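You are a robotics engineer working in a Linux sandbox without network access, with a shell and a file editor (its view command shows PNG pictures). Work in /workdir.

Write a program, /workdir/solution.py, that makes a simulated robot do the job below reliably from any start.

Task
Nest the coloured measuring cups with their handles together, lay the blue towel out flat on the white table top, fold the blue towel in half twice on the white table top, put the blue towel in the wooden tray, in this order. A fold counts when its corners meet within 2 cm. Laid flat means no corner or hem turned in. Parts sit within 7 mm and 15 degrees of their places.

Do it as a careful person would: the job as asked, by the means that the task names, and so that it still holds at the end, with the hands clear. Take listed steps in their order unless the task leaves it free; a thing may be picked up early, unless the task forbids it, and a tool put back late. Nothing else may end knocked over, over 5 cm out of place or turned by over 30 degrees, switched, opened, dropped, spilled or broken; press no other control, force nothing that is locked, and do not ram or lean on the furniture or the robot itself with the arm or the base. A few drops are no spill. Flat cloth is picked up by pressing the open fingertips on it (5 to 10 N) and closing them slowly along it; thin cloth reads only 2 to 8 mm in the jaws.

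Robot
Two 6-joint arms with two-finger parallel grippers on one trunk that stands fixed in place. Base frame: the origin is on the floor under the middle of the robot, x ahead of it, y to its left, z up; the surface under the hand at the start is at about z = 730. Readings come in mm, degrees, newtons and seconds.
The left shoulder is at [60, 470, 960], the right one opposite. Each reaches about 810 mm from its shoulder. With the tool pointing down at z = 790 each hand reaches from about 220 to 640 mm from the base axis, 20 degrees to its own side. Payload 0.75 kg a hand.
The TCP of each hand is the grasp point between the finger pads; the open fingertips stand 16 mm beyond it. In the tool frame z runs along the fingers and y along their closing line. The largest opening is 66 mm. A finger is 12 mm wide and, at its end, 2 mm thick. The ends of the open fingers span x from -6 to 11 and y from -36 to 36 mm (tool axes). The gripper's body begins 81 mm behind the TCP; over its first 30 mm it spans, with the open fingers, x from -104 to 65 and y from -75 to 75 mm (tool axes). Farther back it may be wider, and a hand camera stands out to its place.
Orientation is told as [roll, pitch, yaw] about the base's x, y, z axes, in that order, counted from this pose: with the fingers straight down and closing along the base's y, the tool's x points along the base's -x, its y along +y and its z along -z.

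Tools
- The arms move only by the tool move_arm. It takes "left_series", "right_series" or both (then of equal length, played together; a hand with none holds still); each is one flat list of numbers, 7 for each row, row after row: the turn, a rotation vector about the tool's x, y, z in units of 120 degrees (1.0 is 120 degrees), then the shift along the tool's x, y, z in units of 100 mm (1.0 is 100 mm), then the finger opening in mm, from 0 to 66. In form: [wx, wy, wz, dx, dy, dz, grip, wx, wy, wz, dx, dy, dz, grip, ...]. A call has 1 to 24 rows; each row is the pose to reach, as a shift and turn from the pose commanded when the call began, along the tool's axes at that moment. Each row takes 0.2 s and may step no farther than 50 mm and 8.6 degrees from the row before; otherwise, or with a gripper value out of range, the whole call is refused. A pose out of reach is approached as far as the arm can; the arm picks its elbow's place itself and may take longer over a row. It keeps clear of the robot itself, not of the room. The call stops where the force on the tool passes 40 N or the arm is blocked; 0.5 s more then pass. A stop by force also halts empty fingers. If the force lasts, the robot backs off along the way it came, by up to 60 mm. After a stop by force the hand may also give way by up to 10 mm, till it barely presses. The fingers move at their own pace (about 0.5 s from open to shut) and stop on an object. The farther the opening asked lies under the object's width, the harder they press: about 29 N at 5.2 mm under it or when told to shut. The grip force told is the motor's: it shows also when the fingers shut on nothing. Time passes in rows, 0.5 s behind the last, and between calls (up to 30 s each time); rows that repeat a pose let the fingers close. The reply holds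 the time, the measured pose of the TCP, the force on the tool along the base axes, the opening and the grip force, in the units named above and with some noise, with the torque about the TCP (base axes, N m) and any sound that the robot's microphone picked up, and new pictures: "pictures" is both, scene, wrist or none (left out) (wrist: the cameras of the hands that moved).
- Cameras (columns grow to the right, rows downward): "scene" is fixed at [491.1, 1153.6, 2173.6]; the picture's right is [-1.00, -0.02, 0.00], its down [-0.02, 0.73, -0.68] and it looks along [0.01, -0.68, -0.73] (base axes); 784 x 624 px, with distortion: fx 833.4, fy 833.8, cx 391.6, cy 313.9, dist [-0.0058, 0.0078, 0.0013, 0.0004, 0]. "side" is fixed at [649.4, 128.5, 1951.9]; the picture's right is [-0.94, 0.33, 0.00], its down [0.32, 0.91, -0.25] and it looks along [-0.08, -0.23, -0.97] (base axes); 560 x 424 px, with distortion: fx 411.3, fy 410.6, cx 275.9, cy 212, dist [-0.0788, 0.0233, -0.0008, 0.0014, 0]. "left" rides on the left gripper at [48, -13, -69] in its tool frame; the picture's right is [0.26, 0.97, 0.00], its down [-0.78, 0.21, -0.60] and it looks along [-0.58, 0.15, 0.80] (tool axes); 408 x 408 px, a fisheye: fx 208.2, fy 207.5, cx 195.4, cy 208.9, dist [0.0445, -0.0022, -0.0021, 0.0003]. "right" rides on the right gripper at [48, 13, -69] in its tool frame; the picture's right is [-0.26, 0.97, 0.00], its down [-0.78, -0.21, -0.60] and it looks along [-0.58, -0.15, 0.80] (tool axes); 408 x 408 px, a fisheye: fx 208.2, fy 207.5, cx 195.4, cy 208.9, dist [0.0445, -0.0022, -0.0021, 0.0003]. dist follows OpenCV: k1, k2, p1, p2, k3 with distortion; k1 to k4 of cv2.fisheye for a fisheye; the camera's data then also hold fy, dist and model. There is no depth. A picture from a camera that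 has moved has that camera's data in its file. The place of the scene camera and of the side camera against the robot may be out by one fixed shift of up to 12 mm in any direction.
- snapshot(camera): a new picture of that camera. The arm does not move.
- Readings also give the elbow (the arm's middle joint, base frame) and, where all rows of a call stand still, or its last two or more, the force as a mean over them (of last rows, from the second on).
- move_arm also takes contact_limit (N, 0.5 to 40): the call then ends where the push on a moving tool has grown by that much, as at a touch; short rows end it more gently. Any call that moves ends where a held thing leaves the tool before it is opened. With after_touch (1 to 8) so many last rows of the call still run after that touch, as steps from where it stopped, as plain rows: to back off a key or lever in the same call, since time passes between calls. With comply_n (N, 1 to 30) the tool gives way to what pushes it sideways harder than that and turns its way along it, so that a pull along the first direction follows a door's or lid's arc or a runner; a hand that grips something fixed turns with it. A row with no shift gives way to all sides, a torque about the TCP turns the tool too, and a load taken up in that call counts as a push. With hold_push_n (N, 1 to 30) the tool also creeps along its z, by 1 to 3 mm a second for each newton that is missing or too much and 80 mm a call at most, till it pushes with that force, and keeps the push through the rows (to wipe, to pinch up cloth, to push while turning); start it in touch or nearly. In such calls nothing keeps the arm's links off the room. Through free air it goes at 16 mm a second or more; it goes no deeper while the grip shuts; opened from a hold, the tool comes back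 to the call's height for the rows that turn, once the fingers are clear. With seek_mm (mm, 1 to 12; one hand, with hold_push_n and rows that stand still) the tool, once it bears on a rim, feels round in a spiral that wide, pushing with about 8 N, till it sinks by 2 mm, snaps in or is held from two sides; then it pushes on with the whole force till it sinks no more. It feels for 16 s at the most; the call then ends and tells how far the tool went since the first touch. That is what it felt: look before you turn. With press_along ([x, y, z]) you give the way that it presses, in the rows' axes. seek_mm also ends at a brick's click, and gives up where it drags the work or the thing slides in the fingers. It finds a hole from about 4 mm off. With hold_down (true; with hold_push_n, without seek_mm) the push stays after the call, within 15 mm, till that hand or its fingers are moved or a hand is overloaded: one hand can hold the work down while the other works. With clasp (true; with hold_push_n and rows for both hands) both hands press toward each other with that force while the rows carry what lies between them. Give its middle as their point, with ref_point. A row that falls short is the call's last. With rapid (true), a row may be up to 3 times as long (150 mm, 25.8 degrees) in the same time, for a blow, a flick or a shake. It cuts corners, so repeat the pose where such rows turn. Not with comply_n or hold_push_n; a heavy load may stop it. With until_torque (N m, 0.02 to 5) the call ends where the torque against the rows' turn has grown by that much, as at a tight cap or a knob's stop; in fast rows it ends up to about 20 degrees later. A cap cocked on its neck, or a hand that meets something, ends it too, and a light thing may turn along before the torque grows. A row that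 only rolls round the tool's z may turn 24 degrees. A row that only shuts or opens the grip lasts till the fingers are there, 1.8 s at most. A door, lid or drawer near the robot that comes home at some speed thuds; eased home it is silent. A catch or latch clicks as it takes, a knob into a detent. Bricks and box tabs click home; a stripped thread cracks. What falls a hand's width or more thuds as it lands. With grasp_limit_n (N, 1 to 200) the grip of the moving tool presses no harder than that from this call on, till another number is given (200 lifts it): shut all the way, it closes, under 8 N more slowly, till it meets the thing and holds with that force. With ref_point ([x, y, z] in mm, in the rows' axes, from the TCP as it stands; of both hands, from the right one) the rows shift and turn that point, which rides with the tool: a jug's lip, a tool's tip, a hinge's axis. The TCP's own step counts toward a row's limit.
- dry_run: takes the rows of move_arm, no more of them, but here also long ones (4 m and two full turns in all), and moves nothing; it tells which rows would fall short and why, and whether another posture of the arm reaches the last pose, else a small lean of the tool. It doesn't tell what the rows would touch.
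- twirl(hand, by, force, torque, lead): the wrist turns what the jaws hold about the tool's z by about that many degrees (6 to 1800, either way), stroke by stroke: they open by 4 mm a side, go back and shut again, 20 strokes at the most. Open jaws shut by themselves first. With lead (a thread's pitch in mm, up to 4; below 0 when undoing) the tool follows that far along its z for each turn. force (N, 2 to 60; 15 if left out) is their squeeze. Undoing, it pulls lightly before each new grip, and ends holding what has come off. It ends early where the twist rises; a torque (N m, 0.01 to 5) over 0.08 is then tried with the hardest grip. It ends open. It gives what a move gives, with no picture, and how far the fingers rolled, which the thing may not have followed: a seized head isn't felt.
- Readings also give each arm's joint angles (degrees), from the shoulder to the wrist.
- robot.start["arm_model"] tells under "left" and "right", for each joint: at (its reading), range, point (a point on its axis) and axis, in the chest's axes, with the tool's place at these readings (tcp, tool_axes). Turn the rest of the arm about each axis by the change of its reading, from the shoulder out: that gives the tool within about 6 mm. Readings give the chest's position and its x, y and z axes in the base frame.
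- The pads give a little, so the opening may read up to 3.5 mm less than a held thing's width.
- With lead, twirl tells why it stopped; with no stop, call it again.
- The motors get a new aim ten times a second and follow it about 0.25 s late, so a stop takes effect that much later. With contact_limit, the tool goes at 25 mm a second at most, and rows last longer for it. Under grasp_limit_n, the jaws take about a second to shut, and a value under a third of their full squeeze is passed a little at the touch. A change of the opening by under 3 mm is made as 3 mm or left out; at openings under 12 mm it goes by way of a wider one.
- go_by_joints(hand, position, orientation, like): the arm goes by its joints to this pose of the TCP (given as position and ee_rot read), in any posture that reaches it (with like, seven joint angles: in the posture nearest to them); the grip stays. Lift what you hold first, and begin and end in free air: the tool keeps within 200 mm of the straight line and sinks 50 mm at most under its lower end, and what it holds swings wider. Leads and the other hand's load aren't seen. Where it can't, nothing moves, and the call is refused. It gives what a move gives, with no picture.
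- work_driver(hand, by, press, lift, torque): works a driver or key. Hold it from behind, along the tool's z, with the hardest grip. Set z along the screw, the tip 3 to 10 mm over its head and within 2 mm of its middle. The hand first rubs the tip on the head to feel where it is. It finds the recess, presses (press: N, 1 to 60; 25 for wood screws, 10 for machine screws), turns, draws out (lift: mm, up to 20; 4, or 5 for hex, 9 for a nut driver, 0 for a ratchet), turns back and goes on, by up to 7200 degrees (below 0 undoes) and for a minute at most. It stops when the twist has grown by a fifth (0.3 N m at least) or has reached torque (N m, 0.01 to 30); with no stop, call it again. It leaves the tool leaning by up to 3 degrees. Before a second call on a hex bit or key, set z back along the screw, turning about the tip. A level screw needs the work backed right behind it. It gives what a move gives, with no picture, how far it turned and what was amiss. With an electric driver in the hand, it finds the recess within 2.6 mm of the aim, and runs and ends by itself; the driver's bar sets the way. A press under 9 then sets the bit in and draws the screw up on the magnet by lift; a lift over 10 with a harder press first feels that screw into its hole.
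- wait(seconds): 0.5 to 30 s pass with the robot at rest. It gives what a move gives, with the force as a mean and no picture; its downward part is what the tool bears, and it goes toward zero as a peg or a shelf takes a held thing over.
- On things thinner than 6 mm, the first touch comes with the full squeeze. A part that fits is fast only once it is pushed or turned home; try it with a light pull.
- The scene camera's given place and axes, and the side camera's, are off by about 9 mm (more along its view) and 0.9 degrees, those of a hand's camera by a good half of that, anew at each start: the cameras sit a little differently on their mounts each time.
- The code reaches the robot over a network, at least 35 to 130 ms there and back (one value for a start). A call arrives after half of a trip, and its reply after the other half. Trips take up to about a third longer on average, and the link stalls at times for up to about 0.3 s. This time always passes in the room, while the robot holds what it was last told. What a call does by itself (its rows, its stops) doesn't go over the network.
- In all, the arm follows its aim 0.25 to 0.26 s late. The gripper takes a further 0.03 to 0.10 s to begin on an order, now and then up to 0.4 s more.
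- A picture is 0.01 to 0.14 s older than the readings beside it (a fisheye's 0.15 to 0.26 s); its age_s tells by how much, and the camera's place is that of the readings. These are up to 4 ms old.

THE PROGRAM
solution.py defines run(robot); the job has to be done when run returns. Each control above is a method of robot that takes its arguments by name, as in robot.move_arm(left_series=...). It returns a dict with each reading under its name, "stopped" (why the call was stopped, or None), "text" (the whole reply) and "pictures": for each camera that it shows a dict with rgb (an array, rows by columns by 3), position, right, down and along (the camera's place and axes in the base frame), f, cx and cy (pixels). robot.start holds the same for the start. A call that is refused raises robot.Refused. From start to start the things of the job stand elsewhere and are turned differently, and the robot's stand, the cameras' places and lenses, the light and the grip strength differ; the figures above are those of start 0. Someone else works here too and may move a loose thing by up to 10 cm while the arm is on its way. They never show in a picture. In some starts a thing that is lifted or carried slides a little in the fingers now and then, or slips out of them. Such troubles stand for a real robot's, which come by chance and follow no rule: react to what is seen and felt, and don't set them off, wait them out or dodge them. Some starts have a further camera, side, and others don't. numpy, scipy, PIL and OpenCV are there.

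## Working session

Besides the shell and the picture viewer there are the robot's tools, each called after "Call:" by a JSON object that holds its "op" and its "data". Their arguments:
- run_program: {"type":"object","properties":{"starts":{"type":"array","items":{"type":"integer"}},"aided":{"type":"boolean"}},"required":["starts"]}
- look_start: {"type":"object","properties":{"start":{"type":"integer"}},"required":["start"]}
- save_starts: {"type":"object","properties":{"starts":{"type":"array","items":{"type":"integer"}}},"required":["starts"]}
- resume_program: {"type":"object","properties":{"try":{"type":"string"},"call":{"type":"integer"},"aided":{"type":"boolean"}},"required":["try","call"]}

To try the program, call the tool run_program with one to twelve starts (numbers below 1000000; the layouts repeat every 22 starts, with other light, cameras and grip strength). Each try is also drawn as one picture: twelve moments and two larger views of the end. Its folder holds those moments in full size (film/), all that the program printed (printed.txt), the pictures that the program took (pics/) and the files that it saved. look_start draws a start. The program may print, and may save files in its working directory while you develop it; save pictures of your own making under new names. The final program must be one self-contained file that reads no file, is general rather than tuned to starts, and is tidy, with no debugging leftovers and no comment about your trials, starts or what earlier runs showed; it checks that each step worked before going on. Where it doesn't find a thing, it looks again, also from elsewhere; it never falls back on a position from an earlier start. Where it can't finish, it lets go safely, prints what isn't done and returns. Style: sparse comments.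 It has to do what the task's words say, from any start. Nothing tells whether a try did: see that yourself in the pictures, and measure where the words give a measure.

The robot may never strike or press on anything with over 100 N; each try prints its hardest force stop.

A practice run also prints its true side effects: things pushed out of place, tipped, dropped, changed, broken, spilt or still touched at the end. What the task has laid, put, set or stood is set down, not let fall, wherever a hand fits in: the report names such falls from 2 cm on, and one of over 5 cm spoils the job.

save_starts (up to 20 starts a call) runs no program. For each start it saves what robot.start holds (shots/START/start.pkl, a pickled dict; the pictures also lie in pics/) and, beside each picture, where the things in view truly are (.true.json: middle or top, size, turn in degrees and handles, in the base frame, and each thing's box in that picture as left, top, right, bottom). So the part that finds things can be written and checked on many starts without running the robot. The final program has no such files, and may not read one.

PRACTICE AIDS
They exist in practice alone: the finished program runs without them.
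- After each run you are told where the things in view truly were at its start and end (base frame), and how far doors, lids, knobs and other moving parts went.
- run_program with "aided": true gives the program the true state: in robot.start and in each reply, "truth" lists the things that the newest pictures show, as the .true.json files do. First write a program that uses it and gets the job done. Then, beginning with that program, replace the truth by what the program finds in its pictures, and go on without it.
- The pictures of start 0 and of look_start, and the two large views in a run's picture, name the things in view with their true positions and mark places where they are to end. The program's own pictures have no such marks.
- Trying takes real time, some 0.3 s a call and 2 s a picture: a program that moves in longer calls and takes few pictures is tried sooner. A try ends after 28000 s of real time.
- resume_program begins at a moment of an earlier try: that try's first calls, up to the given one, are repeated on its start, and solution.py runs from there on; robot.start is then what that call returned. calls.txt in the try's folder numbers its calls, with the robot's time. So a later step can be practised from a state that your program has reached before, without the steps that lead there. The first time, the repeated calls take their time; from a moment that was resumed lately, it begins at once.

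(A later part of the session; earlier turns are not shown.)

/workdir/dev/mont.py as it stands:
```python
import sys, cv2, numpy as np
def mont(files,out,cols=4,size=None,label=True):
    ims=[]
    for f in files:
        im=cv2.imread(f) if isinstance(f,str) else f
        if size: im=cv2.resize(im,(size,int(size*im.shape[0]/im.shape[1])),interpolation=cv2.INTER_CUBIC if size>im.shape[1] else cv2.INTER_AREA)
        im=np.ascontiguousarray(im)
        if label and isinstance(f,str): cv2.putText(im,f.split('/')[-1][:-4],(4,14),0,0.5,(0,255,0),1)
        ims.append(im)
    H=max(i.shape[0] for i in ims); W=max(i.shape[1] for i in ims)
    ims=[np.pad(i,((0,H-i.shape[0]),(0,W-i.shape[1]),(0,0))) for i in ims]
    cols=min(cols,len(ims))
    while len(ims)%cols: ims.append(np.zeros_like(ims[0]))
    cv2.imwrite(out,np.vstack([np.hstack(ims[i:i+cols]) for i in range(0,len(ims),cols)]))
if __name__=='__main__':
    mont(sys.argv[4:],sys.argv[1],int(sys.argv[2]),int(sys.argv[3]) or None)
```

```bash
cd /workdir && cat src/p1_geom.py src/p2_arm.py
```

```text
"""Nest the measuring cups, spread the towel, fold it twice and put it in the tray.

Lengths are in mm, angles in degrees, poses are 4x4 matrices in the base frame.
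"""
import math
import re

import cv2
import numpy as np
from scipy.ndimage import binary_fill_holes, maximum_filter1d
from scipy.spatial.transform import Rotation

TABLE = 730.0
UP = np.array([0.0, 0.0, 1.0])
DOWN = np.diag([-1.0, 1.0, -1.0])
TIP = 14.5
OPEN = 66.0


class Trouble(Exception):
    """A step did not work out."""


# ---------------------------------------------------------------- geometry

def pose(p=(0, 0, 0), R=None):
    T = np.eye(4)
    T[:3, 3] = p
    if R is not None:
        T[:3, :3] = R
    return T


def turn(vector):
    return cv2.Rodrigues(np.radians(np.asarray(vector, float)))[0]


def turn_of(R):
    return Rotation.from_matrix(R).as_rotvec(degrees=True)


def nudge(x):
    return pose(x[:3], turn(x[3:]))


def inv(T):
    return pose(-T[:3, :3].T @ T[:3, 3], T[:3, :3].T)


def carry(T, points):
    return np.asarray(points, float) @ T[:3, :3].T + T[:3, 3]


def shifted(T, by):
    return pose(by) @ T


def blend(A, B, s):
    R = A[:3, :3] @ turn(s * turn_of(A[:3, :3].T @ B[:3, :3]))
    return pose(A[:3, 3] + s * (B[:3, 3] - A[:3, 3]), R)


def gap(A, B):
    return norm(A[:3, 3] - B[:3, 3]), norm(turn_of(A[:3, :3].T @ B[:3, :3]))


def norm(v):
    return np.linalg.norm(v, axis=-1)


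def unit(v):
    v = np.asarray(v, float)
    return v / (norm(v)[..., None] + 1e-12)


def heading(angle):
    return np.array([math.cos(math.radians(angle)), math.sin(math.radians(angle)), 0.0])


def bearing(v):
    return math.degrees(math.atan2(v[1], v[0]))


def wrap(angle):
    return (angle + 180) % 360 - 180


def at(xy, z):
    return np.array([xy[0], xy[1], z], float)


def hand_pose(p, yaw, lean=0.0, toward=None):
    """Fingers down, camera looking toward yaw; the fingertips lean toward the given bearing."""
    axis = heading((yaw if toward is None else toward) - 90)
    return pose(p, turn(axis * lean) @ turn(UP * yaw) @ DOWN)


def sample(image, uv):
    uv = np.asarray(uv, np.float32)
    return cv2.remap(image, uv[..., 0], uv[..., 1], cv2.INTER_LINEAR)


class View:
    """A picture with its lens and the pose of its camera."""

    def __init__(self, picture):
        self.rgb = np.asarray(picture["rgb"])
        axes = np.array([picture["right"], picture["down"], picture["along"]], float).T
        self.pose = pose(picture["position"], Rotation.from_matrix(axes).as_matrix())
        self.focal = np.array([picture["f"], picture.get("fy", picture["f"])])
        self.centre = np.array([picture["cx"], picture["cy"]])
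        self.dist = np.array(picture.get("dist", [0] * 5), float)
        self.fisheye = picture.get("model") == "fisheye"

    def pixels(self, X):
        """Pixels of points given in the camera's frame."""
        k = self.dist
        if self.fisheye:
            r = np.hypot(X[..., 0], X[..., 1]) + 1e-9
            t = np.minimum(np.arctan2(r, X[..., 2]), 1.6)
            t2 = t * t
            xy = X[..., :2] * (t * (1 + t2 * (k[0] + t2 * (k[1] + t2 * (k[2] + t2 * k[3])))) / r)[..., None]
        else:
            z = np.maximum(X[..., 2], 1e-3)
            x, y = X[..., 0] / z, X[..., 1] / z
            r2 = np.minimum(x * x + y * y, 1.5)
            g = 1 + r2 * (k[0] + r2 * (k[1] + r2 * k[4]))
            xy = np.stack([x * g + 2 * k[2] * x * y + k[3] * (r2 + 2 * x * x),
                           y * g + 2 * k[3] * x * y + k[2] * (r2 + 2 * y * y)], -1)
        return xy * self.focal + self.centre

    def project(self, points):
        return self.pixels(carry(inv(self.pose), points))

    def rays(self, uv):
        xy = (np.asarray(uv, float).reshape(-1, 2) - self.centre) / self.focal
        if self.fisheye:
            k, seen = self.dist, norm(xy) + 1e-9
            t = seen
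            for _ in range(8):
                t = seen / (1 + t**2 * (k[0] + t**2 * (k[1] + t**2 * (k[2] + t**2 * k[3]))))
            d = np.c_[xy * (np.sin(t) / seen)[:, None], np.cos(t)]
        else:
            xy = cv2.undistortPoints(xy[:, None], np.eye(3), self.dist)[:, 0]
            d = unit(np.c_[xy, np.ones(len(xy))])
        return d @ self.pose[:3, :3].T

    def on_plane(self, uv, z):
        d, eye = self.rays(uv), self.pose[:3, 3]
        return eye + d * ((z - eye[2]) / np.minimum(d[:, 2], -1e-3))[:, None]


# ---------------------------------------------------------------- arms

JOINTS = [0, 1, 3, 4, 5, 6]
STIFFNESS = np.array([3700.0, 3700.0, 4500.0, 2000.0, 2000.0, 1000.0])  # N mm per degree
STAND_FRONT, STAND_TOP = 187.0, 855.0


def finger_points(opening, side):
    """Points on the edges of one finger, in the tool's frame."""
    s = np.linspace(0, 1, 12)[:, None, None]
    tip = np.array([[-6, 0, 15], [11, 0, 15], [-6, 3, 15], [11, 3, 15]])
    root = np.array([[-22, 0, -62], [22, 0, -62], [-22, 44, -62], [22, 44, -62]])
    return (tip + s * (root - tip) + [0, opening / 2, 0]).reshape(-1, 3) * [1, side, 1]


HAND = np.vstack([finger_points(50, -1), finger_points(50, 1),
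                  [[x, y, -58] for x in (35, 68) for y in (-32, 0, 32)],
                  [[x, side * y, -81] for x, y in ((-104, 10), (-60, 45), (0, 75), (35, 55), (65, 10)) for side in (-1, 1)],
                  [50 * heading(angle) + UP * z for angle in range(0, 360, 45) for z in (-130, -200)]])


def clearance(T):
    """How far the hand, in one pose or each of many, stays from the robot's stand."""
    x, z = (T[..., k, :3] @ HAND.T + T[..., k, 3:] for k in (0, 2))
    return np.where(z < STAND_TOP, x - STAND_FRONT, 999).min(-1)


class Arm:
    """Kinematics of one arm. errors holds those of its joint readings, camera mount and base, six each."""

    def __init__(self, name, start):
        model, chest = start["arm_model"][name], np.array(start["chest position"], float).round()
        self.name = name
        self.zero = np.array(model["at"])[JOINTS]
        self.points = np.array(model["point"])[JOINTS] + chest
        self.axes = unit(np.array(model["axis"])[JOINTS])
        self.limits = np.array(model["range"])[JOINTS]
        self.home = pose(model["tcp"] + chest, Rotation.from_matrix(np.array(model["tool_axes"]).T).as_matrix())
        self.shoulder = self.points[1]
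        self.errors = np.zeros(18)
        self.blur = 0.0
        self.read(start)
        self.mount = inv(self.forward(self.q)) @ View(start["pictures"][name]).pose
        self.goal = self.q.copy()
        self.aim = None
        self.way = np.zeros(6)
        self.offset = np.zeros(3)
        self.grip = OPEN

    def forward(self, q, jacobian=False):
        R, t, axes, points = np.eye(3), np.zeros(3), [], []
        for axis, point, angle in zip(self.axes, self.points, q - self.zero):
            axes.append(R @ axis)
            points.append(R @ point + t)
            R = R @ turn(axis * angle)
            t = points[-1] - R @ point
        T = pose(t, R) @ self.home
        if not jacobian:
            return T
        axes = np.array(axes)
        return T, np.vstack([np.radians(np.cross(axes, T[:3, 3] - points).T), axes.T])

    def miss(self, q, target):
        T, J = self.forward(q, True)
        return np.r_[target[:3, 3] - T[:3, 3], turn_of(target[:3, :3] @ T[:3, :3].T)], J

    def solve(self, target, q=None):
        """Joint readings at which the tool truly has this pose; None if out of reach."""
        q = (self.goal if q is None else q) + self.errors[:6]
        target = inv(self.base(self.errors)) @ shifted(target, self.offset)
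        for _ in range(40):
            e, J = self.miss(q, target)
            if np.abs(e).max() < 0.01:
                q = q - self.errors[:6]
                return q if self.room(q) > 0 else None
            step = np.linalg.solve(J.T @ J + 1e-3 * np.eye(6), J.T @ e)
            q = q + step * min(1, 15 / np.abs(step).max())
        return None

    def seed(self, target):
        """Joint angles near those of a usual posture for this pose."""
        azimuth = bearing(target[:3, 3] - self.shoulder)
        roll = wrap(bearing(-target[:3, 0]) - azimuth)
        side = np.sign(self.axes[0, 2])
        return np.array([side * azimuth, 30, 80, 0, 70, -side * roll])

    def room(self, q):
        """Least distance to a joint's limit or to the stretched elbow."""
        spare = np.minimum(q - self.limits[:, 0], self.limits[:, 1] - q) - 1
        return min(spare.min(), q[2] + self.errors[2] - 24)

    def read(self, reply):
        told = np.array(reply[self.name + "_joint angles"])[JOINTS]
        R = Rotation.from_euler("xyz", reply[self.name + "_ee_rot"], degrees=True).as_matrix() @ DOWN
        e, J = self.miss(told, pose(reply[self.name + "_position"], R))
        self.q = told + np.linalg.solve(J.T @ J + 2 * np.eye(6), J.T @ e)
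        self.width, self.squeeze = reply[self.name + "_width"], reply[self.name + "_grasp_force"]
        self.force = np.array(reply.get(self.name + "_mean force", reply[self.name + "_ft_force"]))

    def base(self, errors):
        return pose(self.shoulder) @ nudge(errors[12:]) @ pose(-self.shoulder)

    def tool(self, q=None):
        return self.base(self.errors) @ self.forward((self.q if q is None else q) + self.errors[:6])

    def wanted(self):
        return shifted(self.tool(self.goal), -self.offset)

    def trim(self, height=True):
        """Makes up, from now on, for what the tool misses its goal by in free air."""
        error = (self.tool() - self.wanted())[:3, 3]
        self.offset[:2] -= (0.7 * error[:2]).clip(-2.5, 2.5)
        self.offset[2] = (self.offset[2] - height * error[2]).clip(-9, 9)

    def holds(self):
        return self.grip == 0 and self.width > 0.8

    def camera(self, q, errors=None):
        errors = self.errors if errors is None else errors
        return self.base(errors) @ self.forward(q + errors[:6]) @ self.mount @ nudge(errors[6:12])

    def lag(self, q, way):
        """How far each joint stays off its aim when it moves the given way (-1 to 1)."""
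        T = self.forward(q)
        reach = norm((T[:3, 3] - 200 * T[:3, 2] - self.shoulder)[:2])
        rising = np.array([-0.15, 0.35, -0.1, -0.13, -0.25, -0.2])
        falling = np.array([0.15, 0.0052 * reach, 0.85, 0.13, 0.25, 0.2])
        return (rising + falling) / 2 + way * (rising - falling) / 2

    def aims(self, goals, push=0.0):
        """Joint aims that make the soft joints follow these goals, pressing down with push newtons."""
        aims = []
        for q in goals:
            step = q - self.goal
            self.way = np.where(np.abs(step) > 0.02, np.sign(step), self.way)
            self.goal = q
            torque = -push * np.degrees(self.forward(q, True)[1][2])
            aims.append(q - self.lag(q, self.way) + torque / STIFFNESS)
        return aims


class Rig:
    """Moves the arms in the true frame and takes their pictures."""

    def __init__(self, robot):
        self.robot = robot
        self.left, self.right = self.arms = [Arm(name, robot.start) for name in ("left", "right")]
        self.stopped = None

    def note(self, reply):
        for arm in self.arms:
            arm.read(reply)
        self.stopped = reply["stopped"] or ("out of reach" if "out of reach" in reply["text"] else None)

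    def command(self, arm, aim):
        """Goes by the joints; unlike rows, this does not depend on what was commanded before."""
        T = arm.forward(aim)
        angles = Rotation.from_matrix(T[:3, :3] @ DOWN).as_euler("xyz", degrees=True)
        try:
            self.note(self.robot.go_by_joints(hand=arm.name, position=T[:3, 3].tolist(), orientation=angles.tolist(),
                                              like=np.insert(aim, 2, 0).tolist()))
        except self.robot.Refused as refusal:
            self.stopped = str(refusal)
        arm.aim = arm.q.copy() if self.stopped else aim

    def jump(self, arm, q):
        self.command(arm, arm.aims([q])[0])
        self.check_stop([arm])

    def check_stop(self, arms):
        """After a stop the arms are told to stay where they are."""
        reason = self.stopped
        if reason:
            for arm in arms:
                arm.goal, arm.way = arm.q.copy(), np.zeros(6)
                self.command(arm, arm.aims([arm.goal])[0])
            raise Trouble(f"move stopped: {reason}")

    def send(self, aims, grips=None, landed=False):
        """Plays joint aims, given per arm as lists of equal length, with an opening for each.

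        Cloth that buckles between fingers on the table counts as lost now and then; landed plays on through that.
        """
        arms, rows = list(aims), []
        last = {arm: arm.aim for arm in arms}
        for k in range(len(aims[arms[0]])):
            steps = [gap(arm.forward(last[arm]), arm.forward(aims[arm][k])) for arm in arms]
            parts = max(1, *(math.ceil(max(d / 46, a / 8)) for d, a in steps))
            for s in np.arange(1, parts + 1) / parts:
                rows.append({arm: (last[arm] + s * (aims[arm][k] - last[arm]),
                                   grips[arm][k] if grips and arm in grips else arm.grip) for arm in arms})
            last = {arm: aims[arm][k] for arm in arms}
        while rows:
            series, played = {}, 24
            for arm in arms:
                origin, numbers = inv(arm.forward(arm.aim)), []
                for row in rows[:played]:
                    arm.aim, arm.grip = row[arm]
                    T = origin @ arm.forward(arm.aim)
                    numbers += [*turn_of(T[:3, :3]) / 120, *T[:3, 3] / 100, arm.grip]
                series[arm.name + "_series"] = [float(x) for x in numbers]
            self.note(self.robot.move_arm(**series))
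            lost = landed and re.search(r"row (\d+).*left the tool", self.stopped or "")
            if lost:
                played = int(lost[1])
                for arm in arms:
                    self.command(arm, rows[played - 1][arm][0])
            else:
                self.check_stop(arms)
            rows = rows[played:]

    def follow(self, paths, step=35.0, swing=7.0):
        """Takes each arm along straight lines through its list of poses, all arms in step."""
        goals = {arm: [arm.goal] for arm in paths}
        last = {arm: arm.wanted() for arm in paths}
        for targets in zip(*paths.values()):
            targets = dict(zip(paths, targets))
            gaps = [gap(last[arm], T) for arm, T in targets.items()]
            count = max(1, *(math.ceil(max(d / step, a / swing)) for d, a in gaps))
            for arm, T in targets.items():
                for s in np.arange(1, count + 1) / count:
                    q = arm.solve(blend(last[arm], T, s), goals[arm][-1])
                    if q is None:
                        raise Trouble(f"the {arm.name} hand cannot reach {T[:3, 3].round()}")
                    goals[arm].append(q)
            last = targets
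        self.send({arm: arm.aims(qs[1:]) for arm, qs in goals.items()})

    def move(self, arm, *targets, **pace):
        self.follow({arm: targets}, **pace)

    def travel(self, goals):
        """Takes each arm to its joint angles along a straight line in joint space."""
        count = 1
        for arm, q in goals.items():
            arm.offset[:2] = 0
            poses = [arm.forward(arm.goal + s * (q - arm.goal)) for s in np.linspace(0, 1, 9)]
            d, a = np.max([gap(A, B) for A, B in zip(poses, poses[1:])], 0) * 8
            count = max(count, math.ceil(d / 42), math.ceil(a / 7.5))
        shares = np.arange(1, count + 1) / count
        self.send({arm: arm.aims([arm.goal + s * (q - arm.goal) for s in shares]) for arm, q in goals.items()})

    def lower(self, targets, heights, step=4.0):
        """Descends in stages to these heights over the targets; the first stage has to end in free air."""
        for stage, height in enumerate(heights):
            for arm in targets if stage else ():
                arm.trim(height=stage == 1)
            self.follow({arm: [shifted(T, UP * height)] for arm, T in targets.items()}, step=step)

    def fingers(self, arms, opening, step=OPEN):
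        rows = max(1, int(min(abs(arm.grip - opening) for arm in arms) / step))
        grips = {arm: np.linspace(arm.grip, opening, rows + 1)[1:] for arm in arms}
        self.send({arm: [arm.aim] * rows for arm in arms}, grips)

    def look(self, *arms):
        """Pictures from the hands at rest, with their cameras' true poses."""
        self.note(self.robot.wait(seconds=0.5))
        views = [View(self.robot.snapshot(camera=arm.name)["pictures"][arm.name]) for arm in arms]
        for view, arm in zip(views, arms):
            view.arm, view.q, view.opening, view.pose = arm, arm.q.copy(), arm.width, arm.camera(arm.q)
        return [balance(view) for view in views]
```

```bash
cd /workdir && cat src/p5_cloth.py && cat dev/devlib.py dev/e1.py build.py
```

```text
# ---------------------------------------------------------------- seeing the towel and the tray

LENGTH, WIDTH = 430.0, 292.0
TRAY = 290.0, 230.0, 30.0
TRAY_FLOOR = 6.0
MAP = np.stack(np.meshgrid(np.arange(130, 800, CELL), np.arange(-740, 360, CELL), [TABLE]), -1)[:, :, 0]


def disc(radius):
    return cv2.getStructuringElement(cv2.MORPH_ELLIPSE, (2 * round(radius / CELL) + 1,) * 2)


def on_map(image, points):
    return sample(image, (np.asarray(points)[..., :2] - MAP[0, 0, :2]) / CELL)


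def unblocked(view):
    """From 0 on the fingers, the lens's rim and other dark things to 1 well clear of them."""
    free = np.uint8(~cv2.morphologyEx(np.uint8(view.dark), cv2.MORPH_OPEN, np.ones((5, 5))).astype(bool))
    for side in (-1, 1):
        uv = view.pixels(carry(inv(view.arm.mount), finger_points(view.opening, side)))
        cv2.fillConvexPoly(free, cv2.convexHull(np.int32(uv)), 0)
    free[[0, -1]] = free[:, [0, -1]] = 0
    return ((cv2.distanceTransform(free, cv2.DIST_L2, 3) - 5) / 12).clip(0, 1)


def blueness(view):
    r, g, b = cv2.split(view.image)
    return np.minimum(b - r, 3.5 * np.minimum(g - r, b - g)) / (b + r + 0.1)


def woodness(view):
    return np.float32((view.hue > 14) & (view.hue < 48) & (view.saturation > 0.27))


def mosaic(views, measure, level):
    """Lays a measure of the pictures out on MAP, favouring near views. Also tells which cells were seen."""
    points = MAP + UP * (level - TABLE)
    total = weight = 0
    for view in views:
        uv = view.project(points)
        share = sample(unblocked(view), uv) * np.float32(300 / norm(points - view.pose[:3, 3])) ** 8
        total, weight = total + share * sample(measure(view), uv), weight + share
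    return total / (weight + 1e-9), weight > 1e-4


def largest_patch(mask):
    count, labels, stats, _ = cv2.connectedComponentsWithStats(np.uint8(mask))
    if count < 2:
        return np.zeros(mask.shape, np.uint8)
    return np.uint8(binary_fill_holes(labels == 1 + stats[1:, cv2.CC_STAT_AREA].argmax()))


def outline_of(mask):
    """The mask's edge as points CELL apart, anticlockwise from above."""
    contour = max(cv2.findContours(mask, cv2.RETR_EXTERNAL, cv2.CHAIN_APPROX_NONE)[0], key=len)[::-1, 0]
    points = MAP[contour[:, 1], contour[:, 0]]
    points = (points + np.roll(points, 1, 0) + np.roll(points, -1, 0)) / 3
    run = np.r_[0, norm(np.diff(points, axis=0)).cumsum()]
    return np.stack([np.interp(np.arange(0, run[-1], CELL), run, p) for p in points.T], 1)


def line_through(points):
    """A point and a direction, running from the first of the points to the last."""
    dx, dy, x, y = cv2.fitLine(np.float32(points[:, :2]), cv2.DIST_HUBER, 2, 0.01, 0.01)[:, 0]
    along = np.array([dx, dy, 0.0])
    return np.array([x, y, TABLE]), along * (1 if along @ (points[-1] - points[0]) > 0 else -1)


def crossing(first, second):
    (p, u), (q, v) = first, second
    return p + u * np.cross(q - p, v)[2] / (np.cross(u, v)[2] + 1e-9)


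class Corner:
    """A place where the outline turns; blunt is how much of its apex is missing."""

    def __init__(self, points):
        middle = len(points) // 2
        for start, end, missing in ((13, 36, 15), (6, 28, 8)):
            before = line_through(points[middle - end:middle - start + 1])
            after = line_through(points[middle + start:middle + end + 1])
            self.angle = 180 - (bearing(after[1]) - bearing(before[1]) + 90) % 360 + 90
            self.inward = bearing(after[1]) + self.angle / 2
            self.apex = crossing(before, after) if self.angle > 20 else points[middle]
            self.blunt = norm(points - self.apex).min()
            self.tip = self.apex + heading(self.inward) * max(0, self.blunt - 5)
            self.square = abs(self.angle - 90) < 14 and self.blunt < missing
            if self.square:
                break


class Chart:
    """The towel as seen from above."""

    def __init__(self, views, level=TABLE + 1):
        self.shade, seen = mosaic(views, blueness, level)
        strongest = cv2.dilate(self.shade, disc(7))
        blue = (self.shade > 0.07) & (self.shade > 0.4 * strongest) & (cv2.dilate(strongest, disc(20)) > 0.22)
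        self.mask = largest_patch(cv2.morphologyEx(np.uint8(blue), cv2.MORPH_CLOSE, disc(24)))
        self.area = self.mask.sum() * CELL**2
        self.found = self.area > 2500
        self.corners, self.whole = [], False
        if not self.found:
            return
        self.middle = MAP[self.mask > 0].mean(0)
        self.outline = points = outline_of(self.mask)
        unseen = on_map(cv2.dilate(np.uint8(~seen), disc(12)), points[None])[0] > 0
        self.whole = not unseen.any()
        back, on = unit(points - np.roll(points, 20, 0)), unit(np.roll(points, -20, 0) - points)
        turning = np.degrees(np.arctan2(np.cross(back, on)[:, 2], (back * on).sum(1)))
        for k in np.flatnonzero((turning > 42) & (turning == maximum_filter1d(turning, 41, mode="wrap"))):
            near = np.arange(k - 36, k + 37) % len(points)
            if not unseen[near[23:-23]].any():
                self.corners.append(Corner(points[near]))

    def hem(self, start, end):
        """From 0 to 1, how well the checks to the left of this line run along it."""
        along = unit(end - start)
        s, t = np.meshgrid(np.arange(30, norm(end - start) - 30, CELL), np.arange(8, 62, CELL))
        points = start + s[..., None] * along + t[..., None] * np.cross(UP, along)
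        strip, cloth = on_map(self.shade, points), on_map(self.mask, points)
        size = 27, 27
        level = cv2.blur(strip, size)
        stripes = sum(cv2.blur((cv2.blur(strip, way) - level) ** 2, size) for way in ((27, 1), (1, 27)))
        return float((cloth * stripes / (cv2.blur((strip - level) ** 2, size) + 1e-4)).mean())

    def rectangle(self):
        """The four corners of straight lines fitted to the outline, and how far the outline strays from these."""
        box = np.array([at(p, TABLE) for p in cv2.boxPoints(cv2.minAreaRect(np.float32(self.outline[:, :2])))])
        box = box if np.cross(box[1] - box[0], box[2] - box[1])[2] > 0 else box[::-1]
        points = self.outline
        for _ in range(2):
            ways = unit(np.roll(box, -1, 0) - box)
            depths = np.cross(ways, points[:, None] - box)[..., 2]
            sides = [points[depths.argmin(1) == k] for k in range(4)]
            if min(map(len, sides)) < 10:
                return box, math.inf
            lines = [line_through(side[(side @ way).argsort()]) for side, way in zip(sides, ways)]
            box = np.array([crossing(lines[k - 1], lines[k]) for k in range(4)])
        return box, float(np.abs(depths.min(1)).max())

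    def measures(self, across, along):
        """Tells whether the towel is a clean rectangle of about this size, along being its extent from left to right."""
        if not self.whole:
            return False
        box, stray = self.rectangle()
        box = np.roll(box, -(box[:, 1] - box[:, 0]).argmax(), 0)
        sides = norm(np.roll(box, -1, 0) - box)
        print('   box', sides, round(stray, 1), [round(self.hem(box[k - 1], box[k]), 2) for k in range(4)] if stray < 99 else '')  # DEBUG
        self.box = box
        return stray < 9 and np.abs(sides - [along, across] * 2).max() < 11


def find_tray(views):
    """The tray's pose, with x along it, or None."""
    wood, seen = mosaic(views, woodness, TABLE + TRAY[2])
    wood = np.float32(np.where(seen, wood, 0.5))
    x, y = np.meshgrid(*[np.arange(-200, 201, CELL)] * 2)
    best = 0.62, None
    for yaw in range(-90, 90, 3):
        along, across = heading(yaw), heading(yaw + 90)
        outside = np.maximum(np.abs(x * along[0] + y * along[1]) - TRAY[0] / 2, np.abs(x * across[0] + y * across[1]) - TRAY[1] / 2)
        inner, rim, ring = outside < -20, (outside >= -20) & (outside < 0), (outside >= 0) & (outside < 16)
        scores = cv2.filter2D(wood, -1, np.float32(0.2 * inner / inner.sum() + 0.8 * rim / rim.sum() - ring / ring.sum()))
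        cell = np.unravel_index(scores.argmax(), scores.shape)
        if scores[cell] > best[0]:
            best = scores[cell], standing(*MAP[cell][:2], yaw, TABLE + TRAY_FLOOR)
    print('   tray', round(float(best[0]), 2), None if best[1] is None else (best[1][:2, 3], round(yaw_of(best[1]))))  # DEBUG
    return best[1]


def near_edge(views):
    """The x from which on the table is there."""
    top, _ = mosaic(views, lambda view: np.float32((view.saturation < 0.2) | (blueness(view) > 0.07)), TABLE)
    rows = np.abs(MAP[:, 0, 1] + 100) < 200
    gaps = MAP[0, (top[rows].mean(0) < 0.7) & (MAP[0, :, 0] < 330), 0]
    return gaps.max(initial=MAP[0, 0, 0])

import pickle, time, copy
np.set_printoptions(precision=1, suppress=True, linewidth=200)
say=print
_dbg=[]
def print(*a,**k):
    if 'View' in globals() and not _dbg and QUIET: _dbg.append(open('dbg.txt','w'))
    say(*a,**(dict(file=_dbg[0],flush=True) if _dbg else {}))
QUIET=False
class Timeout(BaseException): pass
class Rec:
    limit=1e9
    def __init__(s, robot):
        s.rig=None; s.base=0; s.robot=robot; s.start=robot.start; s.Refused=robot.Refused; s.log=[('start',{},robot.start)]; s.last=robot.start; s.t=robot.start.get('t',0)
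    def __getattr__(s,name):
        f=getattr(s.robot,name)
        def g(**kw):
            if s.t>s.limit: raise Timeout()
            t0=time.time(); r=f(**kw); r['wall']=time.time()-t0; r['arms']=copy.deepcopy([a.__dict__ for a in s.rig.arms]) if s.rig else None; s.log.append((name,kw,r)); s.last=r; s.t=r.get('t',s.t); r.get('stopped') and print('STOP',r['stopped'][:60]); return r
        return g
    def save(s): print('wall',round(sum(r.get('wall',0) for _,_,r in s.log[1:])),'pics',round(sum(r.get('wall',0) for n,_,r in s.log[1:] if n=='snapshot')),'sim',round(s.t-s.start['t'])); pickle.dump(s.log,open('log.pkl','wb'))
def towel_truth(rec,cam='side'):
    r=rec.snapshot(camera=cam)
    for o in r.get('truth',[]) if isinstance(r.get('truth'),list) else r.get('truth',{}).get('things',[]):
        if 'towel' in o['name']: return o
def things(r):
    t=r.get('truth',[]); return t['things'] if isinstance(t,dict) else t
def true_cups(truth):
    out={}
    D=[120,90,82,70,61,52,39]
    for o in truth:
        if 'measure' in o['name']:
            i=int(np.argmin([abs(o['size'][1]-d) for d in D])); a=math.radians(o['yaw'])
            out[i]=np.array([o['centre'][0]-25*math.cos(a),o['centre'][1]-25*math.sin(a),o['yaw'],*o['foot_top_z'],o['tilt']])
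    return out
def keep(obj,name='state.pkl'):
    rig=obj.rig; rb=rig.robot; rig.robot=None
    d=dict(arms=[a.__dict__ for a in rig.arms],cups=[{k:v for k,v in c.__dict__.items() if k not in('pinches','stations')} for c in obj.cups],bare=obj.bare)
    pickle.dump(d,open(name,'wb')); rig.robot=rb
def restore(rec,path):
    d=pickle.load(open(path,'rb'))
    rig=Rig.__new__(Rig); rig.robot=rec; rig.stopped=None; rig.arms=[]
    for a in d['arms']:
        arm=Arm.__new__(Arm); arm.__dict__.update(a); rig.arms.append(arm)
    rig.left,rig.right=rig.arms; rec.rig=rig
    return rig,d
def gauge(run):
    d=pickle.load(open(f'/workdir/runs/{run}/survey.pkl','rb')); s=int(run.split('start')[1])%22
    import json,glob
    tr={}
    for f in glob.glob(f'/workdir/shots/{s}/pics/*.true.json'):
        t=json.load(open(f)); tr.update(true_cups(t['things'] if isinstance(t,dict) else t))
    ks=[k for k in tr if d['cups'][k]['pose'] is not None]
    A=np.array([tr[k][:2] for k in ks]); B=np.array([d['cups'][k]['pose'][:2,3] for k in ks])
    a,b=A-A.mean(0),B-B.mean(0); th=math.atan2((a[:,0]*b[:,1]-a[:,1]*b[:,0]).sum(),(a*b).sum())
    G=pose((0,0,0),turn(UP*math.degrees(th))); G[:2,3]=B.mean(0)-G[:2,:2]@A.mean(0)
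    return G
def tw(rec,G,label='',cam='side'):
    o=towel_truth(rec,cam)
    if o is None: print(label,'towel not in view'); return None
    c=carry(G,o['own_corners']); print(label,'call',len(rec.log)-1+rec.base,c.round().astype(int).tolist(),'open',o['lies_open'],'top',o['top_z'],{k:v for k,v in o.items() if k not in('name','centre','corners','top_z','own_corners','lies_open','box')} or ''); return c
def resume(rec,run,call):
    """call: number in calls.txt of that run"""
    log=pickle.load(open(f'/workdir/runs/{run}/log.pkl','rb'))
    total=int(open(f'/workdir/runs/{run}/calls.txt').read().strip().split('\n')[-1].split()[0]); i=call-(total-(len(log)-1)); assert i>0
    rig=Rig.__new__(Rig); rig.robot=rec; rig.stopped=None; rig.arms=[]
    for a in log[i][2]['arms']:
        arm=Arm.__new__(Arm); arm.__dict__.update(a); rig.arms.append(arm)
    rig.left,rig.right=rig.arms; rec.rig=rig; rec.base=call
    if 'left_width' in log[i][2]: rig.note(log[i][2])
    return rig
def report(rig): print('   ',*[f'{a.name} {tip_of(a.tool())} err {a.tool()[:3,3]-a.wanted()[:3,3]} w {a.width} g {a.squeeze} f {a.force};' for a in rig.arms])
def shots(rig,*names):
    rig.note(rig.robot.wait(seconds=0.5))
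    for n in names: rig.robot.snapshot(camera=n)
def meets(c): print('   meet 0-3',(c[0]-c[3]).round(),'1-2',(c[1]-c[2]).round(),'0-1',(c[0]-c[1]).round(),'3-2',(c[3]-c[2]).round())
def spread4(c): return round(max(norm(a-b) for a in c for b in c))
def truth_of(rec):
    for n,k,r in rec.log[::-1]:
        for o in things(r):
            if 'towel' in o['name']:
                c=np.array(o['own_corners']); d=lambda i,j:round(norm(c[i]-c[j]))
                return f"open {o['lies_open']} top {o['top_z']} sides {d(0,1),d(1,2),d(2,3),d(3,0)} diag {d(0,2),d(1,3)} {c.astype(int).tolist()}"
        if n=='snapshot': break
    return ''

def truth_towel(rec):
    for n,k,r in rec.log[::-1][:12]:
        for o in things(r):
            if 'towel' in o['name']: return o
def flaw(o):
    """how far each own corner is from the best fitting true rectangle"""
    c=np.array(o['own_corners'])[:,:2]; best=None
    for m in (1,-1):
        A=np.array([[-215,-146*m],[215,-146*m],[215,146*m],[-215,146*m]],float); w=np.ones(4)
        for _ in range(12):
            a,b=A-w@A/w.sum(),c-w@c/w.sum(); th=math.atan2((w*(a[:,0]*b[:,1]-a[:,1]*b[:,0])).sum(),(w[:,None]*a*b).sum())
            e=norm(a@turn(UP*math.degrees(th))[:2,:2].T-b); w=1/(9+e**2)
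        if best is None or e.sum()<best.sum(): best=e
    order=sorted(range(4),key=lambda k:(c[k,0]>c[:,0].mean(),-c[k,1]))
    return best[order].round().astype(int)
RES=[]
def probe(rig,label,*cams):
    rec=rig.robot
    if not hasattr(rec,'log'): return
    if cams!=('scene',): rig.note(rec.wait(seconds=0.5))
    for c in cams: rec.snapshot(camera=c)
    note(rec,label,w=[a.width for a in rig.arms],sq=[a.squeeze for a in rig.arms],tips=[tip_of(a.tool()) for a in rig.arms])
def note(rec,label,**k):
    o=None
    for n,kw,r in rec.log[::-1]:
        if n!='snapshot' or o is not None: break
        o=next((x for x in things(r) if 'towel' in x['name']),None)
    RES.append(dict(label=label,call=len(rec.log)-1,t=rec.t,o=o,**k))

import random, traceback
ASKEW,ASIDE=5,3.5
def pairs(o):
    c=np.array(o['own_corners']); return round(norm(c[0]-c[1])),round(norm(c[2]-c[3]))
def run(robot):
    global QUIET; QUIET=True
    rec=Rec(robot); rec.limit=LIMIT; out=[]; R=random.Random(int(abs(robot.start['left_position'][0]*977+robot.start['right_position'][1]*131)*10))
    def mark(s,show=True): show and out.append(s); print('##',s,len(rec.log)-1,round(rec.t),truth_of(rec))
    try:
        rig=Rig(rec); rec.rig=rig; N=Nesting(rig); N.survey(); keep(N,'survey.pkl')
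        N.nest(); park(rig,*rig.arms); keep(N); mark(f'N{round(rec.t)}/{len(N.failed)}')
        T=Towel(rig,N.cups); T.look_at_tray()
        STY=[None,(50,6),(40,17),(32,5)]; order=R.sample(STY,4); finals=0; state=0; tests=5; views=0; T.used=None; crashes=0; tries=0
        while True:
            try:
                chart=T.scan(); o=truth_towel(rec)
                if not chart.found: chart=T.stowed()[1]; o=truth_towel(rec)
                share=chart.area/LENGTH/WIDTH; used,T.used=T.used,None
                note(rec,'scan',share=share,used=used,state=state,laid=list(T.laid))
                if chart.whole: chart.measures(*SIZES[state])
                if state==0:
                    f=flaw(o); final=used is not None and not used[0]; finals+=final
                    mark(('' if used is None else 'A' if used[0] else 'F')+('' if not used else str(STY.index(used[1])))+(f":{f.max()}" if final else ''))
                    if final and share>0.88 and chart.whole and views<4: views+=1; T.corner_views(chart.box); note(rec,'closeups',flaw=f)
                    if final and chart.whole and f.max()<=9 and o['lies_open']>=0.97 and finals>=4:
                        F=FOLDS[0]; F.shift=R.choice([2,5,7]); note(rec,'fold1',shift=F.shift,box=chart.box); state=1; tries=0; T.laid=[]; T.fold(chart.box,F)
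                        continue
                    if final and finals<4 and f[:2].max()<=9: T.laid=[True]
                    T.style=order[finals] if finals<4 else R.choice(STY); T.pull=R.choice([3,10]); T.spread(chart)
                elif state==1:
                    mark(f'h{max(pairs(o))}',tries==0); tries+=1
                    if not chart.whole or abs(share-0.49)>0.1 or tries>9: state=0; continue
                    F=FOLDS[1]; F.opening,F.push,F.slow,F.insets=R.choice([44,66]),R.choice([2.5,5,9]),R.choice([1,2]),(R.choice([12,24]),R.choice([-3,4,19,32]))
                    F.test=tests>0; tests-=1
                    note(rec,'fold2',opening=F.opening,push=F.push,slow=F.slow,insets=F.insets,test=F.test,box=chart.box); T.fold(chart.box,F); state=2
                else:
                    mark(f"q{spread4(np.array(o['own_corners']))}"); state=0
                    if chart.whole and abs(share-0.25)<0.07:
                        T.scoop=R.choice([40,50]),R.choice([3,6]); note(rec,'stow',scoop=T.scoop,box=chart.box); T.stow(chart.box)
                        ok=T.stowed()[0]; note(rec,'stowed',ok=ok); mark(f"s{spread4(np.array(truth_towel(rec)['own_corners']))}{'+' if ok else '-'}")
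            except Trouble as e:
                note(rec,'trouble',e=str(e)); T.used=None
                if not (state==1 and 'crease' in str(e)): mark('!'+str(e)[-9:])
                try: T.let_go()
                except Trouble as e: mark('!!'+str(e)[-9:])
            except Exception as e:
                print(traceback.format_exc()); mark('CRASH '+repr(e)[:40]); crashes+=1; state=0
                if crashes>3: break
                T.let_go()
    except (Trouble,Timeout) as e: mark('END '+str(e))
    finally: rec.save(); pickle.dump(RES,open('res.pkl','wb')); say(' '.join(out))
LIMIT=1750
import sys,glob
parts=sorted(glob.glob('/workdir/src/p*.py'))
dev=len(sys.argv)>1
if dev: parts=[p for p in parts if 'p9' not in p or '+' in sys.argv]
src=''.join(open(p).read() for p in parts)
if dev: src+=open('/workdir/dev/devlib.py').read()+open(sys.argv[1]).read()
else: src=''.join(l for l in src.splitlines(True) if '# DEBUG' not in l)
open('/workdir/solution.py','w').write(src.rstrip()+'\n')
open('/workdir/dev/lib.py','w').write(''.join(open(p).read() for p in sorted(glob.glob('/workdir/src/p*.py'))))
```

```bash
cd /workdir && cat tmp/rs.py; cat tmp/pin.py; cat tmp/vw.py; ls runs | tail -14; nproc; free -g | head -2
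```

```text
exec(open('/workdir/tmp/vw.py').read())
import glob
def res(run): return pickle.load(open(f'/workdir/runs/{run}/res.pkl','rb'))
def runs(p): return sorted([d.split('/')[-1] for d in glob.glob(f'/workdir/runs/{p}*')],key=lambda s:int(s.split('start')[1]))
def pic(log,call,cam):
    for j in range(call,call-4,-1):
        n,k,r=log[j]
        if n=='snapshot' and k['camera']==cam: return r['pictures'][cam]
def crop(p,centre,half,size):
    v=View(p); u=v.project(np.array(centre,float)); u=u.round().astype(int); im=np.pad(v.rgb,((200,200),(200,200),(0,0)))[u[1]+200-half:u[1]+200+half,u[0]+200-half:u[0]+200+half,::-1]
    return np.ascontiguousarray(cv2.resize(im,(size,size),interpolation=cv2.INTER_CUBIC))
def sheet(ims,cols,name='m'):
    ims=list(ims)
    while len(ims)%cols: ims.append(0*ims[0])
    cv2.imwrite(f'/workdir/tmp/{name}.png',np.vstack([np.hstack(ims[i:i+cols]) for i in range(0,len(ims),cols)]))
def label(im,s,y=18,c=(0,0,220)): cv2.putText(im,s,(4,y),0,0.55,c,2); return im
exec(open('/workdir/tmp/vw.py').read())
import os
ims=[]; tot=0
for run in sys.argv[1:]:
    log=load(run); V=views_of(log); j0=int(re.search(r'## N\S+ (\d+)',open(f'runs/{run}/dbg.txt').read())[1])
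    for j,(n,k,r) in enumerate(log):
        if j<j0 or n!='move_arm': continue
        for i,h in enumerate(('left','right')):
            s=k.get(h+'_series')
            if not s or not(s[6]==50 and s[-1]==0 and len(s)>70): continue
            e=j
            while 'left the tool' in (log[e][2].get('stopped') or '') or log[e][0]=='go_by_joints': e+=1
            w=log[e][2][h+'_width']; w2=log[e+1][2][h+'_width'] if log[e+1][0]=='move_arm' and log[e+1][1].get(h+'_series',[1]*7)[-1]==0 else w; tot+=1
            if min(w,w2)>0.8 and not os.environ.get('ALL'): continue
            A=mkarm(log[j-1][2]['arms'][i]); A.read(log[j-1][2]); T=A.tool(); p=tip_of(T)
            vs=[v for v in V if v.j<j][-4:]; vs=[v for v in vs if v.j>=vs[-1].j-5]; vs=[balance(v) for v in vs]
            im=draw(Chart(vs),vs,None,xr=(p[0]+90,p[0]-90),yr=(p[1]+90,p[1]-90),extra=[carry(T,(PAD,y,TIP)) for y in(-25,25)])[:180,:180]
            im=cv2.resize(im,(240,240)); cv2.putText(im,f'{run[9:]} {j} {h[0]} {w} {w2} z{p[2]-TABLE:.0f}',(2,16),0,0.5,(0,0,200),2); ims.append(im)
print(len(ims),'of',tot); ims=ims[:24]
while len(ims)%8: ims.append(0*ims[0])
cv2.imwrite('/workdir/tmp/m.png',np.vstack([np.hstack(ims[i:i+8]) for i in range(0,len(ims),8)]))
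import sys
exec(open('/workdir/dev/lib.py').read()); exec(open('/workdir/dev/devlib.py').read())
sys.path.insert(0,'/workdir/dev')
from mont import mont
def load(run): return pickle.load(open(f'/workdir/runs/{run}/log.pkl','rb'))
def mkarm(d):
    a=Arm.__new__(Arm); a.offset=np.zeros(3); a.__dict__.update(d); return a
def views_of(log,errs=None):
    out=[]
    for j,(n,k,r) in enumerate(log):
        if n=='snapshot' and k['camera'] in('left','right') and r.get('arms'):
            i=['left','right'].index(k['camera']); a=mkarm(r['arms'][i])
            if errs: a.errors,a.mount=errs[i]['errors'],errs[i]['mount']
            v=View(r['pictures'][k['camera']]); v.arm,v.q=a,a.q.copy(); v.pose=a.camera(v.q); v.j=j; v.opening=a.width; v.truth=things(r); out.append(v)
    return out
def draw(ch,views,truth=None,xr=(760,170),yr=(260,-440),level=TABLE+1,extra=()):
    im=np.stack([mosaic(views,lambda v:np.ascontiguousarray(v.image[...,c]),level)[0] for c in (2,1,0)],-1)
    xs=np.arange(xr[0],xr[1],-1.); ys=np.arange(yr[0],yr[1],-1.)
    P=np.stack([*np.meshgrid(xs,ys,indexing='ij'),np.zeros((len(xs),len(ys)))],-1)
    im=np.ascontiguousarray(np.uint8((on_map(np.float32(im),P)*190).clip(0,255)))
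    px=lambda p:(int(round(yr[0]-p[1])),int(round(xr[0]-p[0])))
    if ch.found:
        cv2.polylines(im,[np.array([px(p) for p in ch.outline])],True,(0,160,0),1)
        for c in ch.corners:
            cv2.line(im,px(c.tip),px(c.tip+40*heading(c.inward)),(0,0,255) if c.square else (0,200,255),2); cv2.putText(im,f'{c.angle:.0f}/{c.blunt:.0f}',px(c.tip),0,0.55,(0,0,0),2)
    if truth is not None:
        for i,p in enumerate(truth): cv2.circle(im,px(p),4,(255,0,255),1); cv2.putText(im,str(i),px(p+[14,14,0]),0,0.6,(255,0,255),2)
    for p in extra: cv2.circle(im,px(p),5,(0,255,255),-1)
    return im
def tcorn(v,G):
    for o in v.truth:
        if 'towel' in o['name']: return carry(G,o['own_corners'])
047_start10
048_start6
049_start11
049_start12
049_start13
049_start14
049_start15
049_start18
049_start19
049_start2
049_start20
049_start21
049_start8
049_start9
2
               total        used        free      shared  buff/cache   available
Mem:               3           0           2           0           1           3
```

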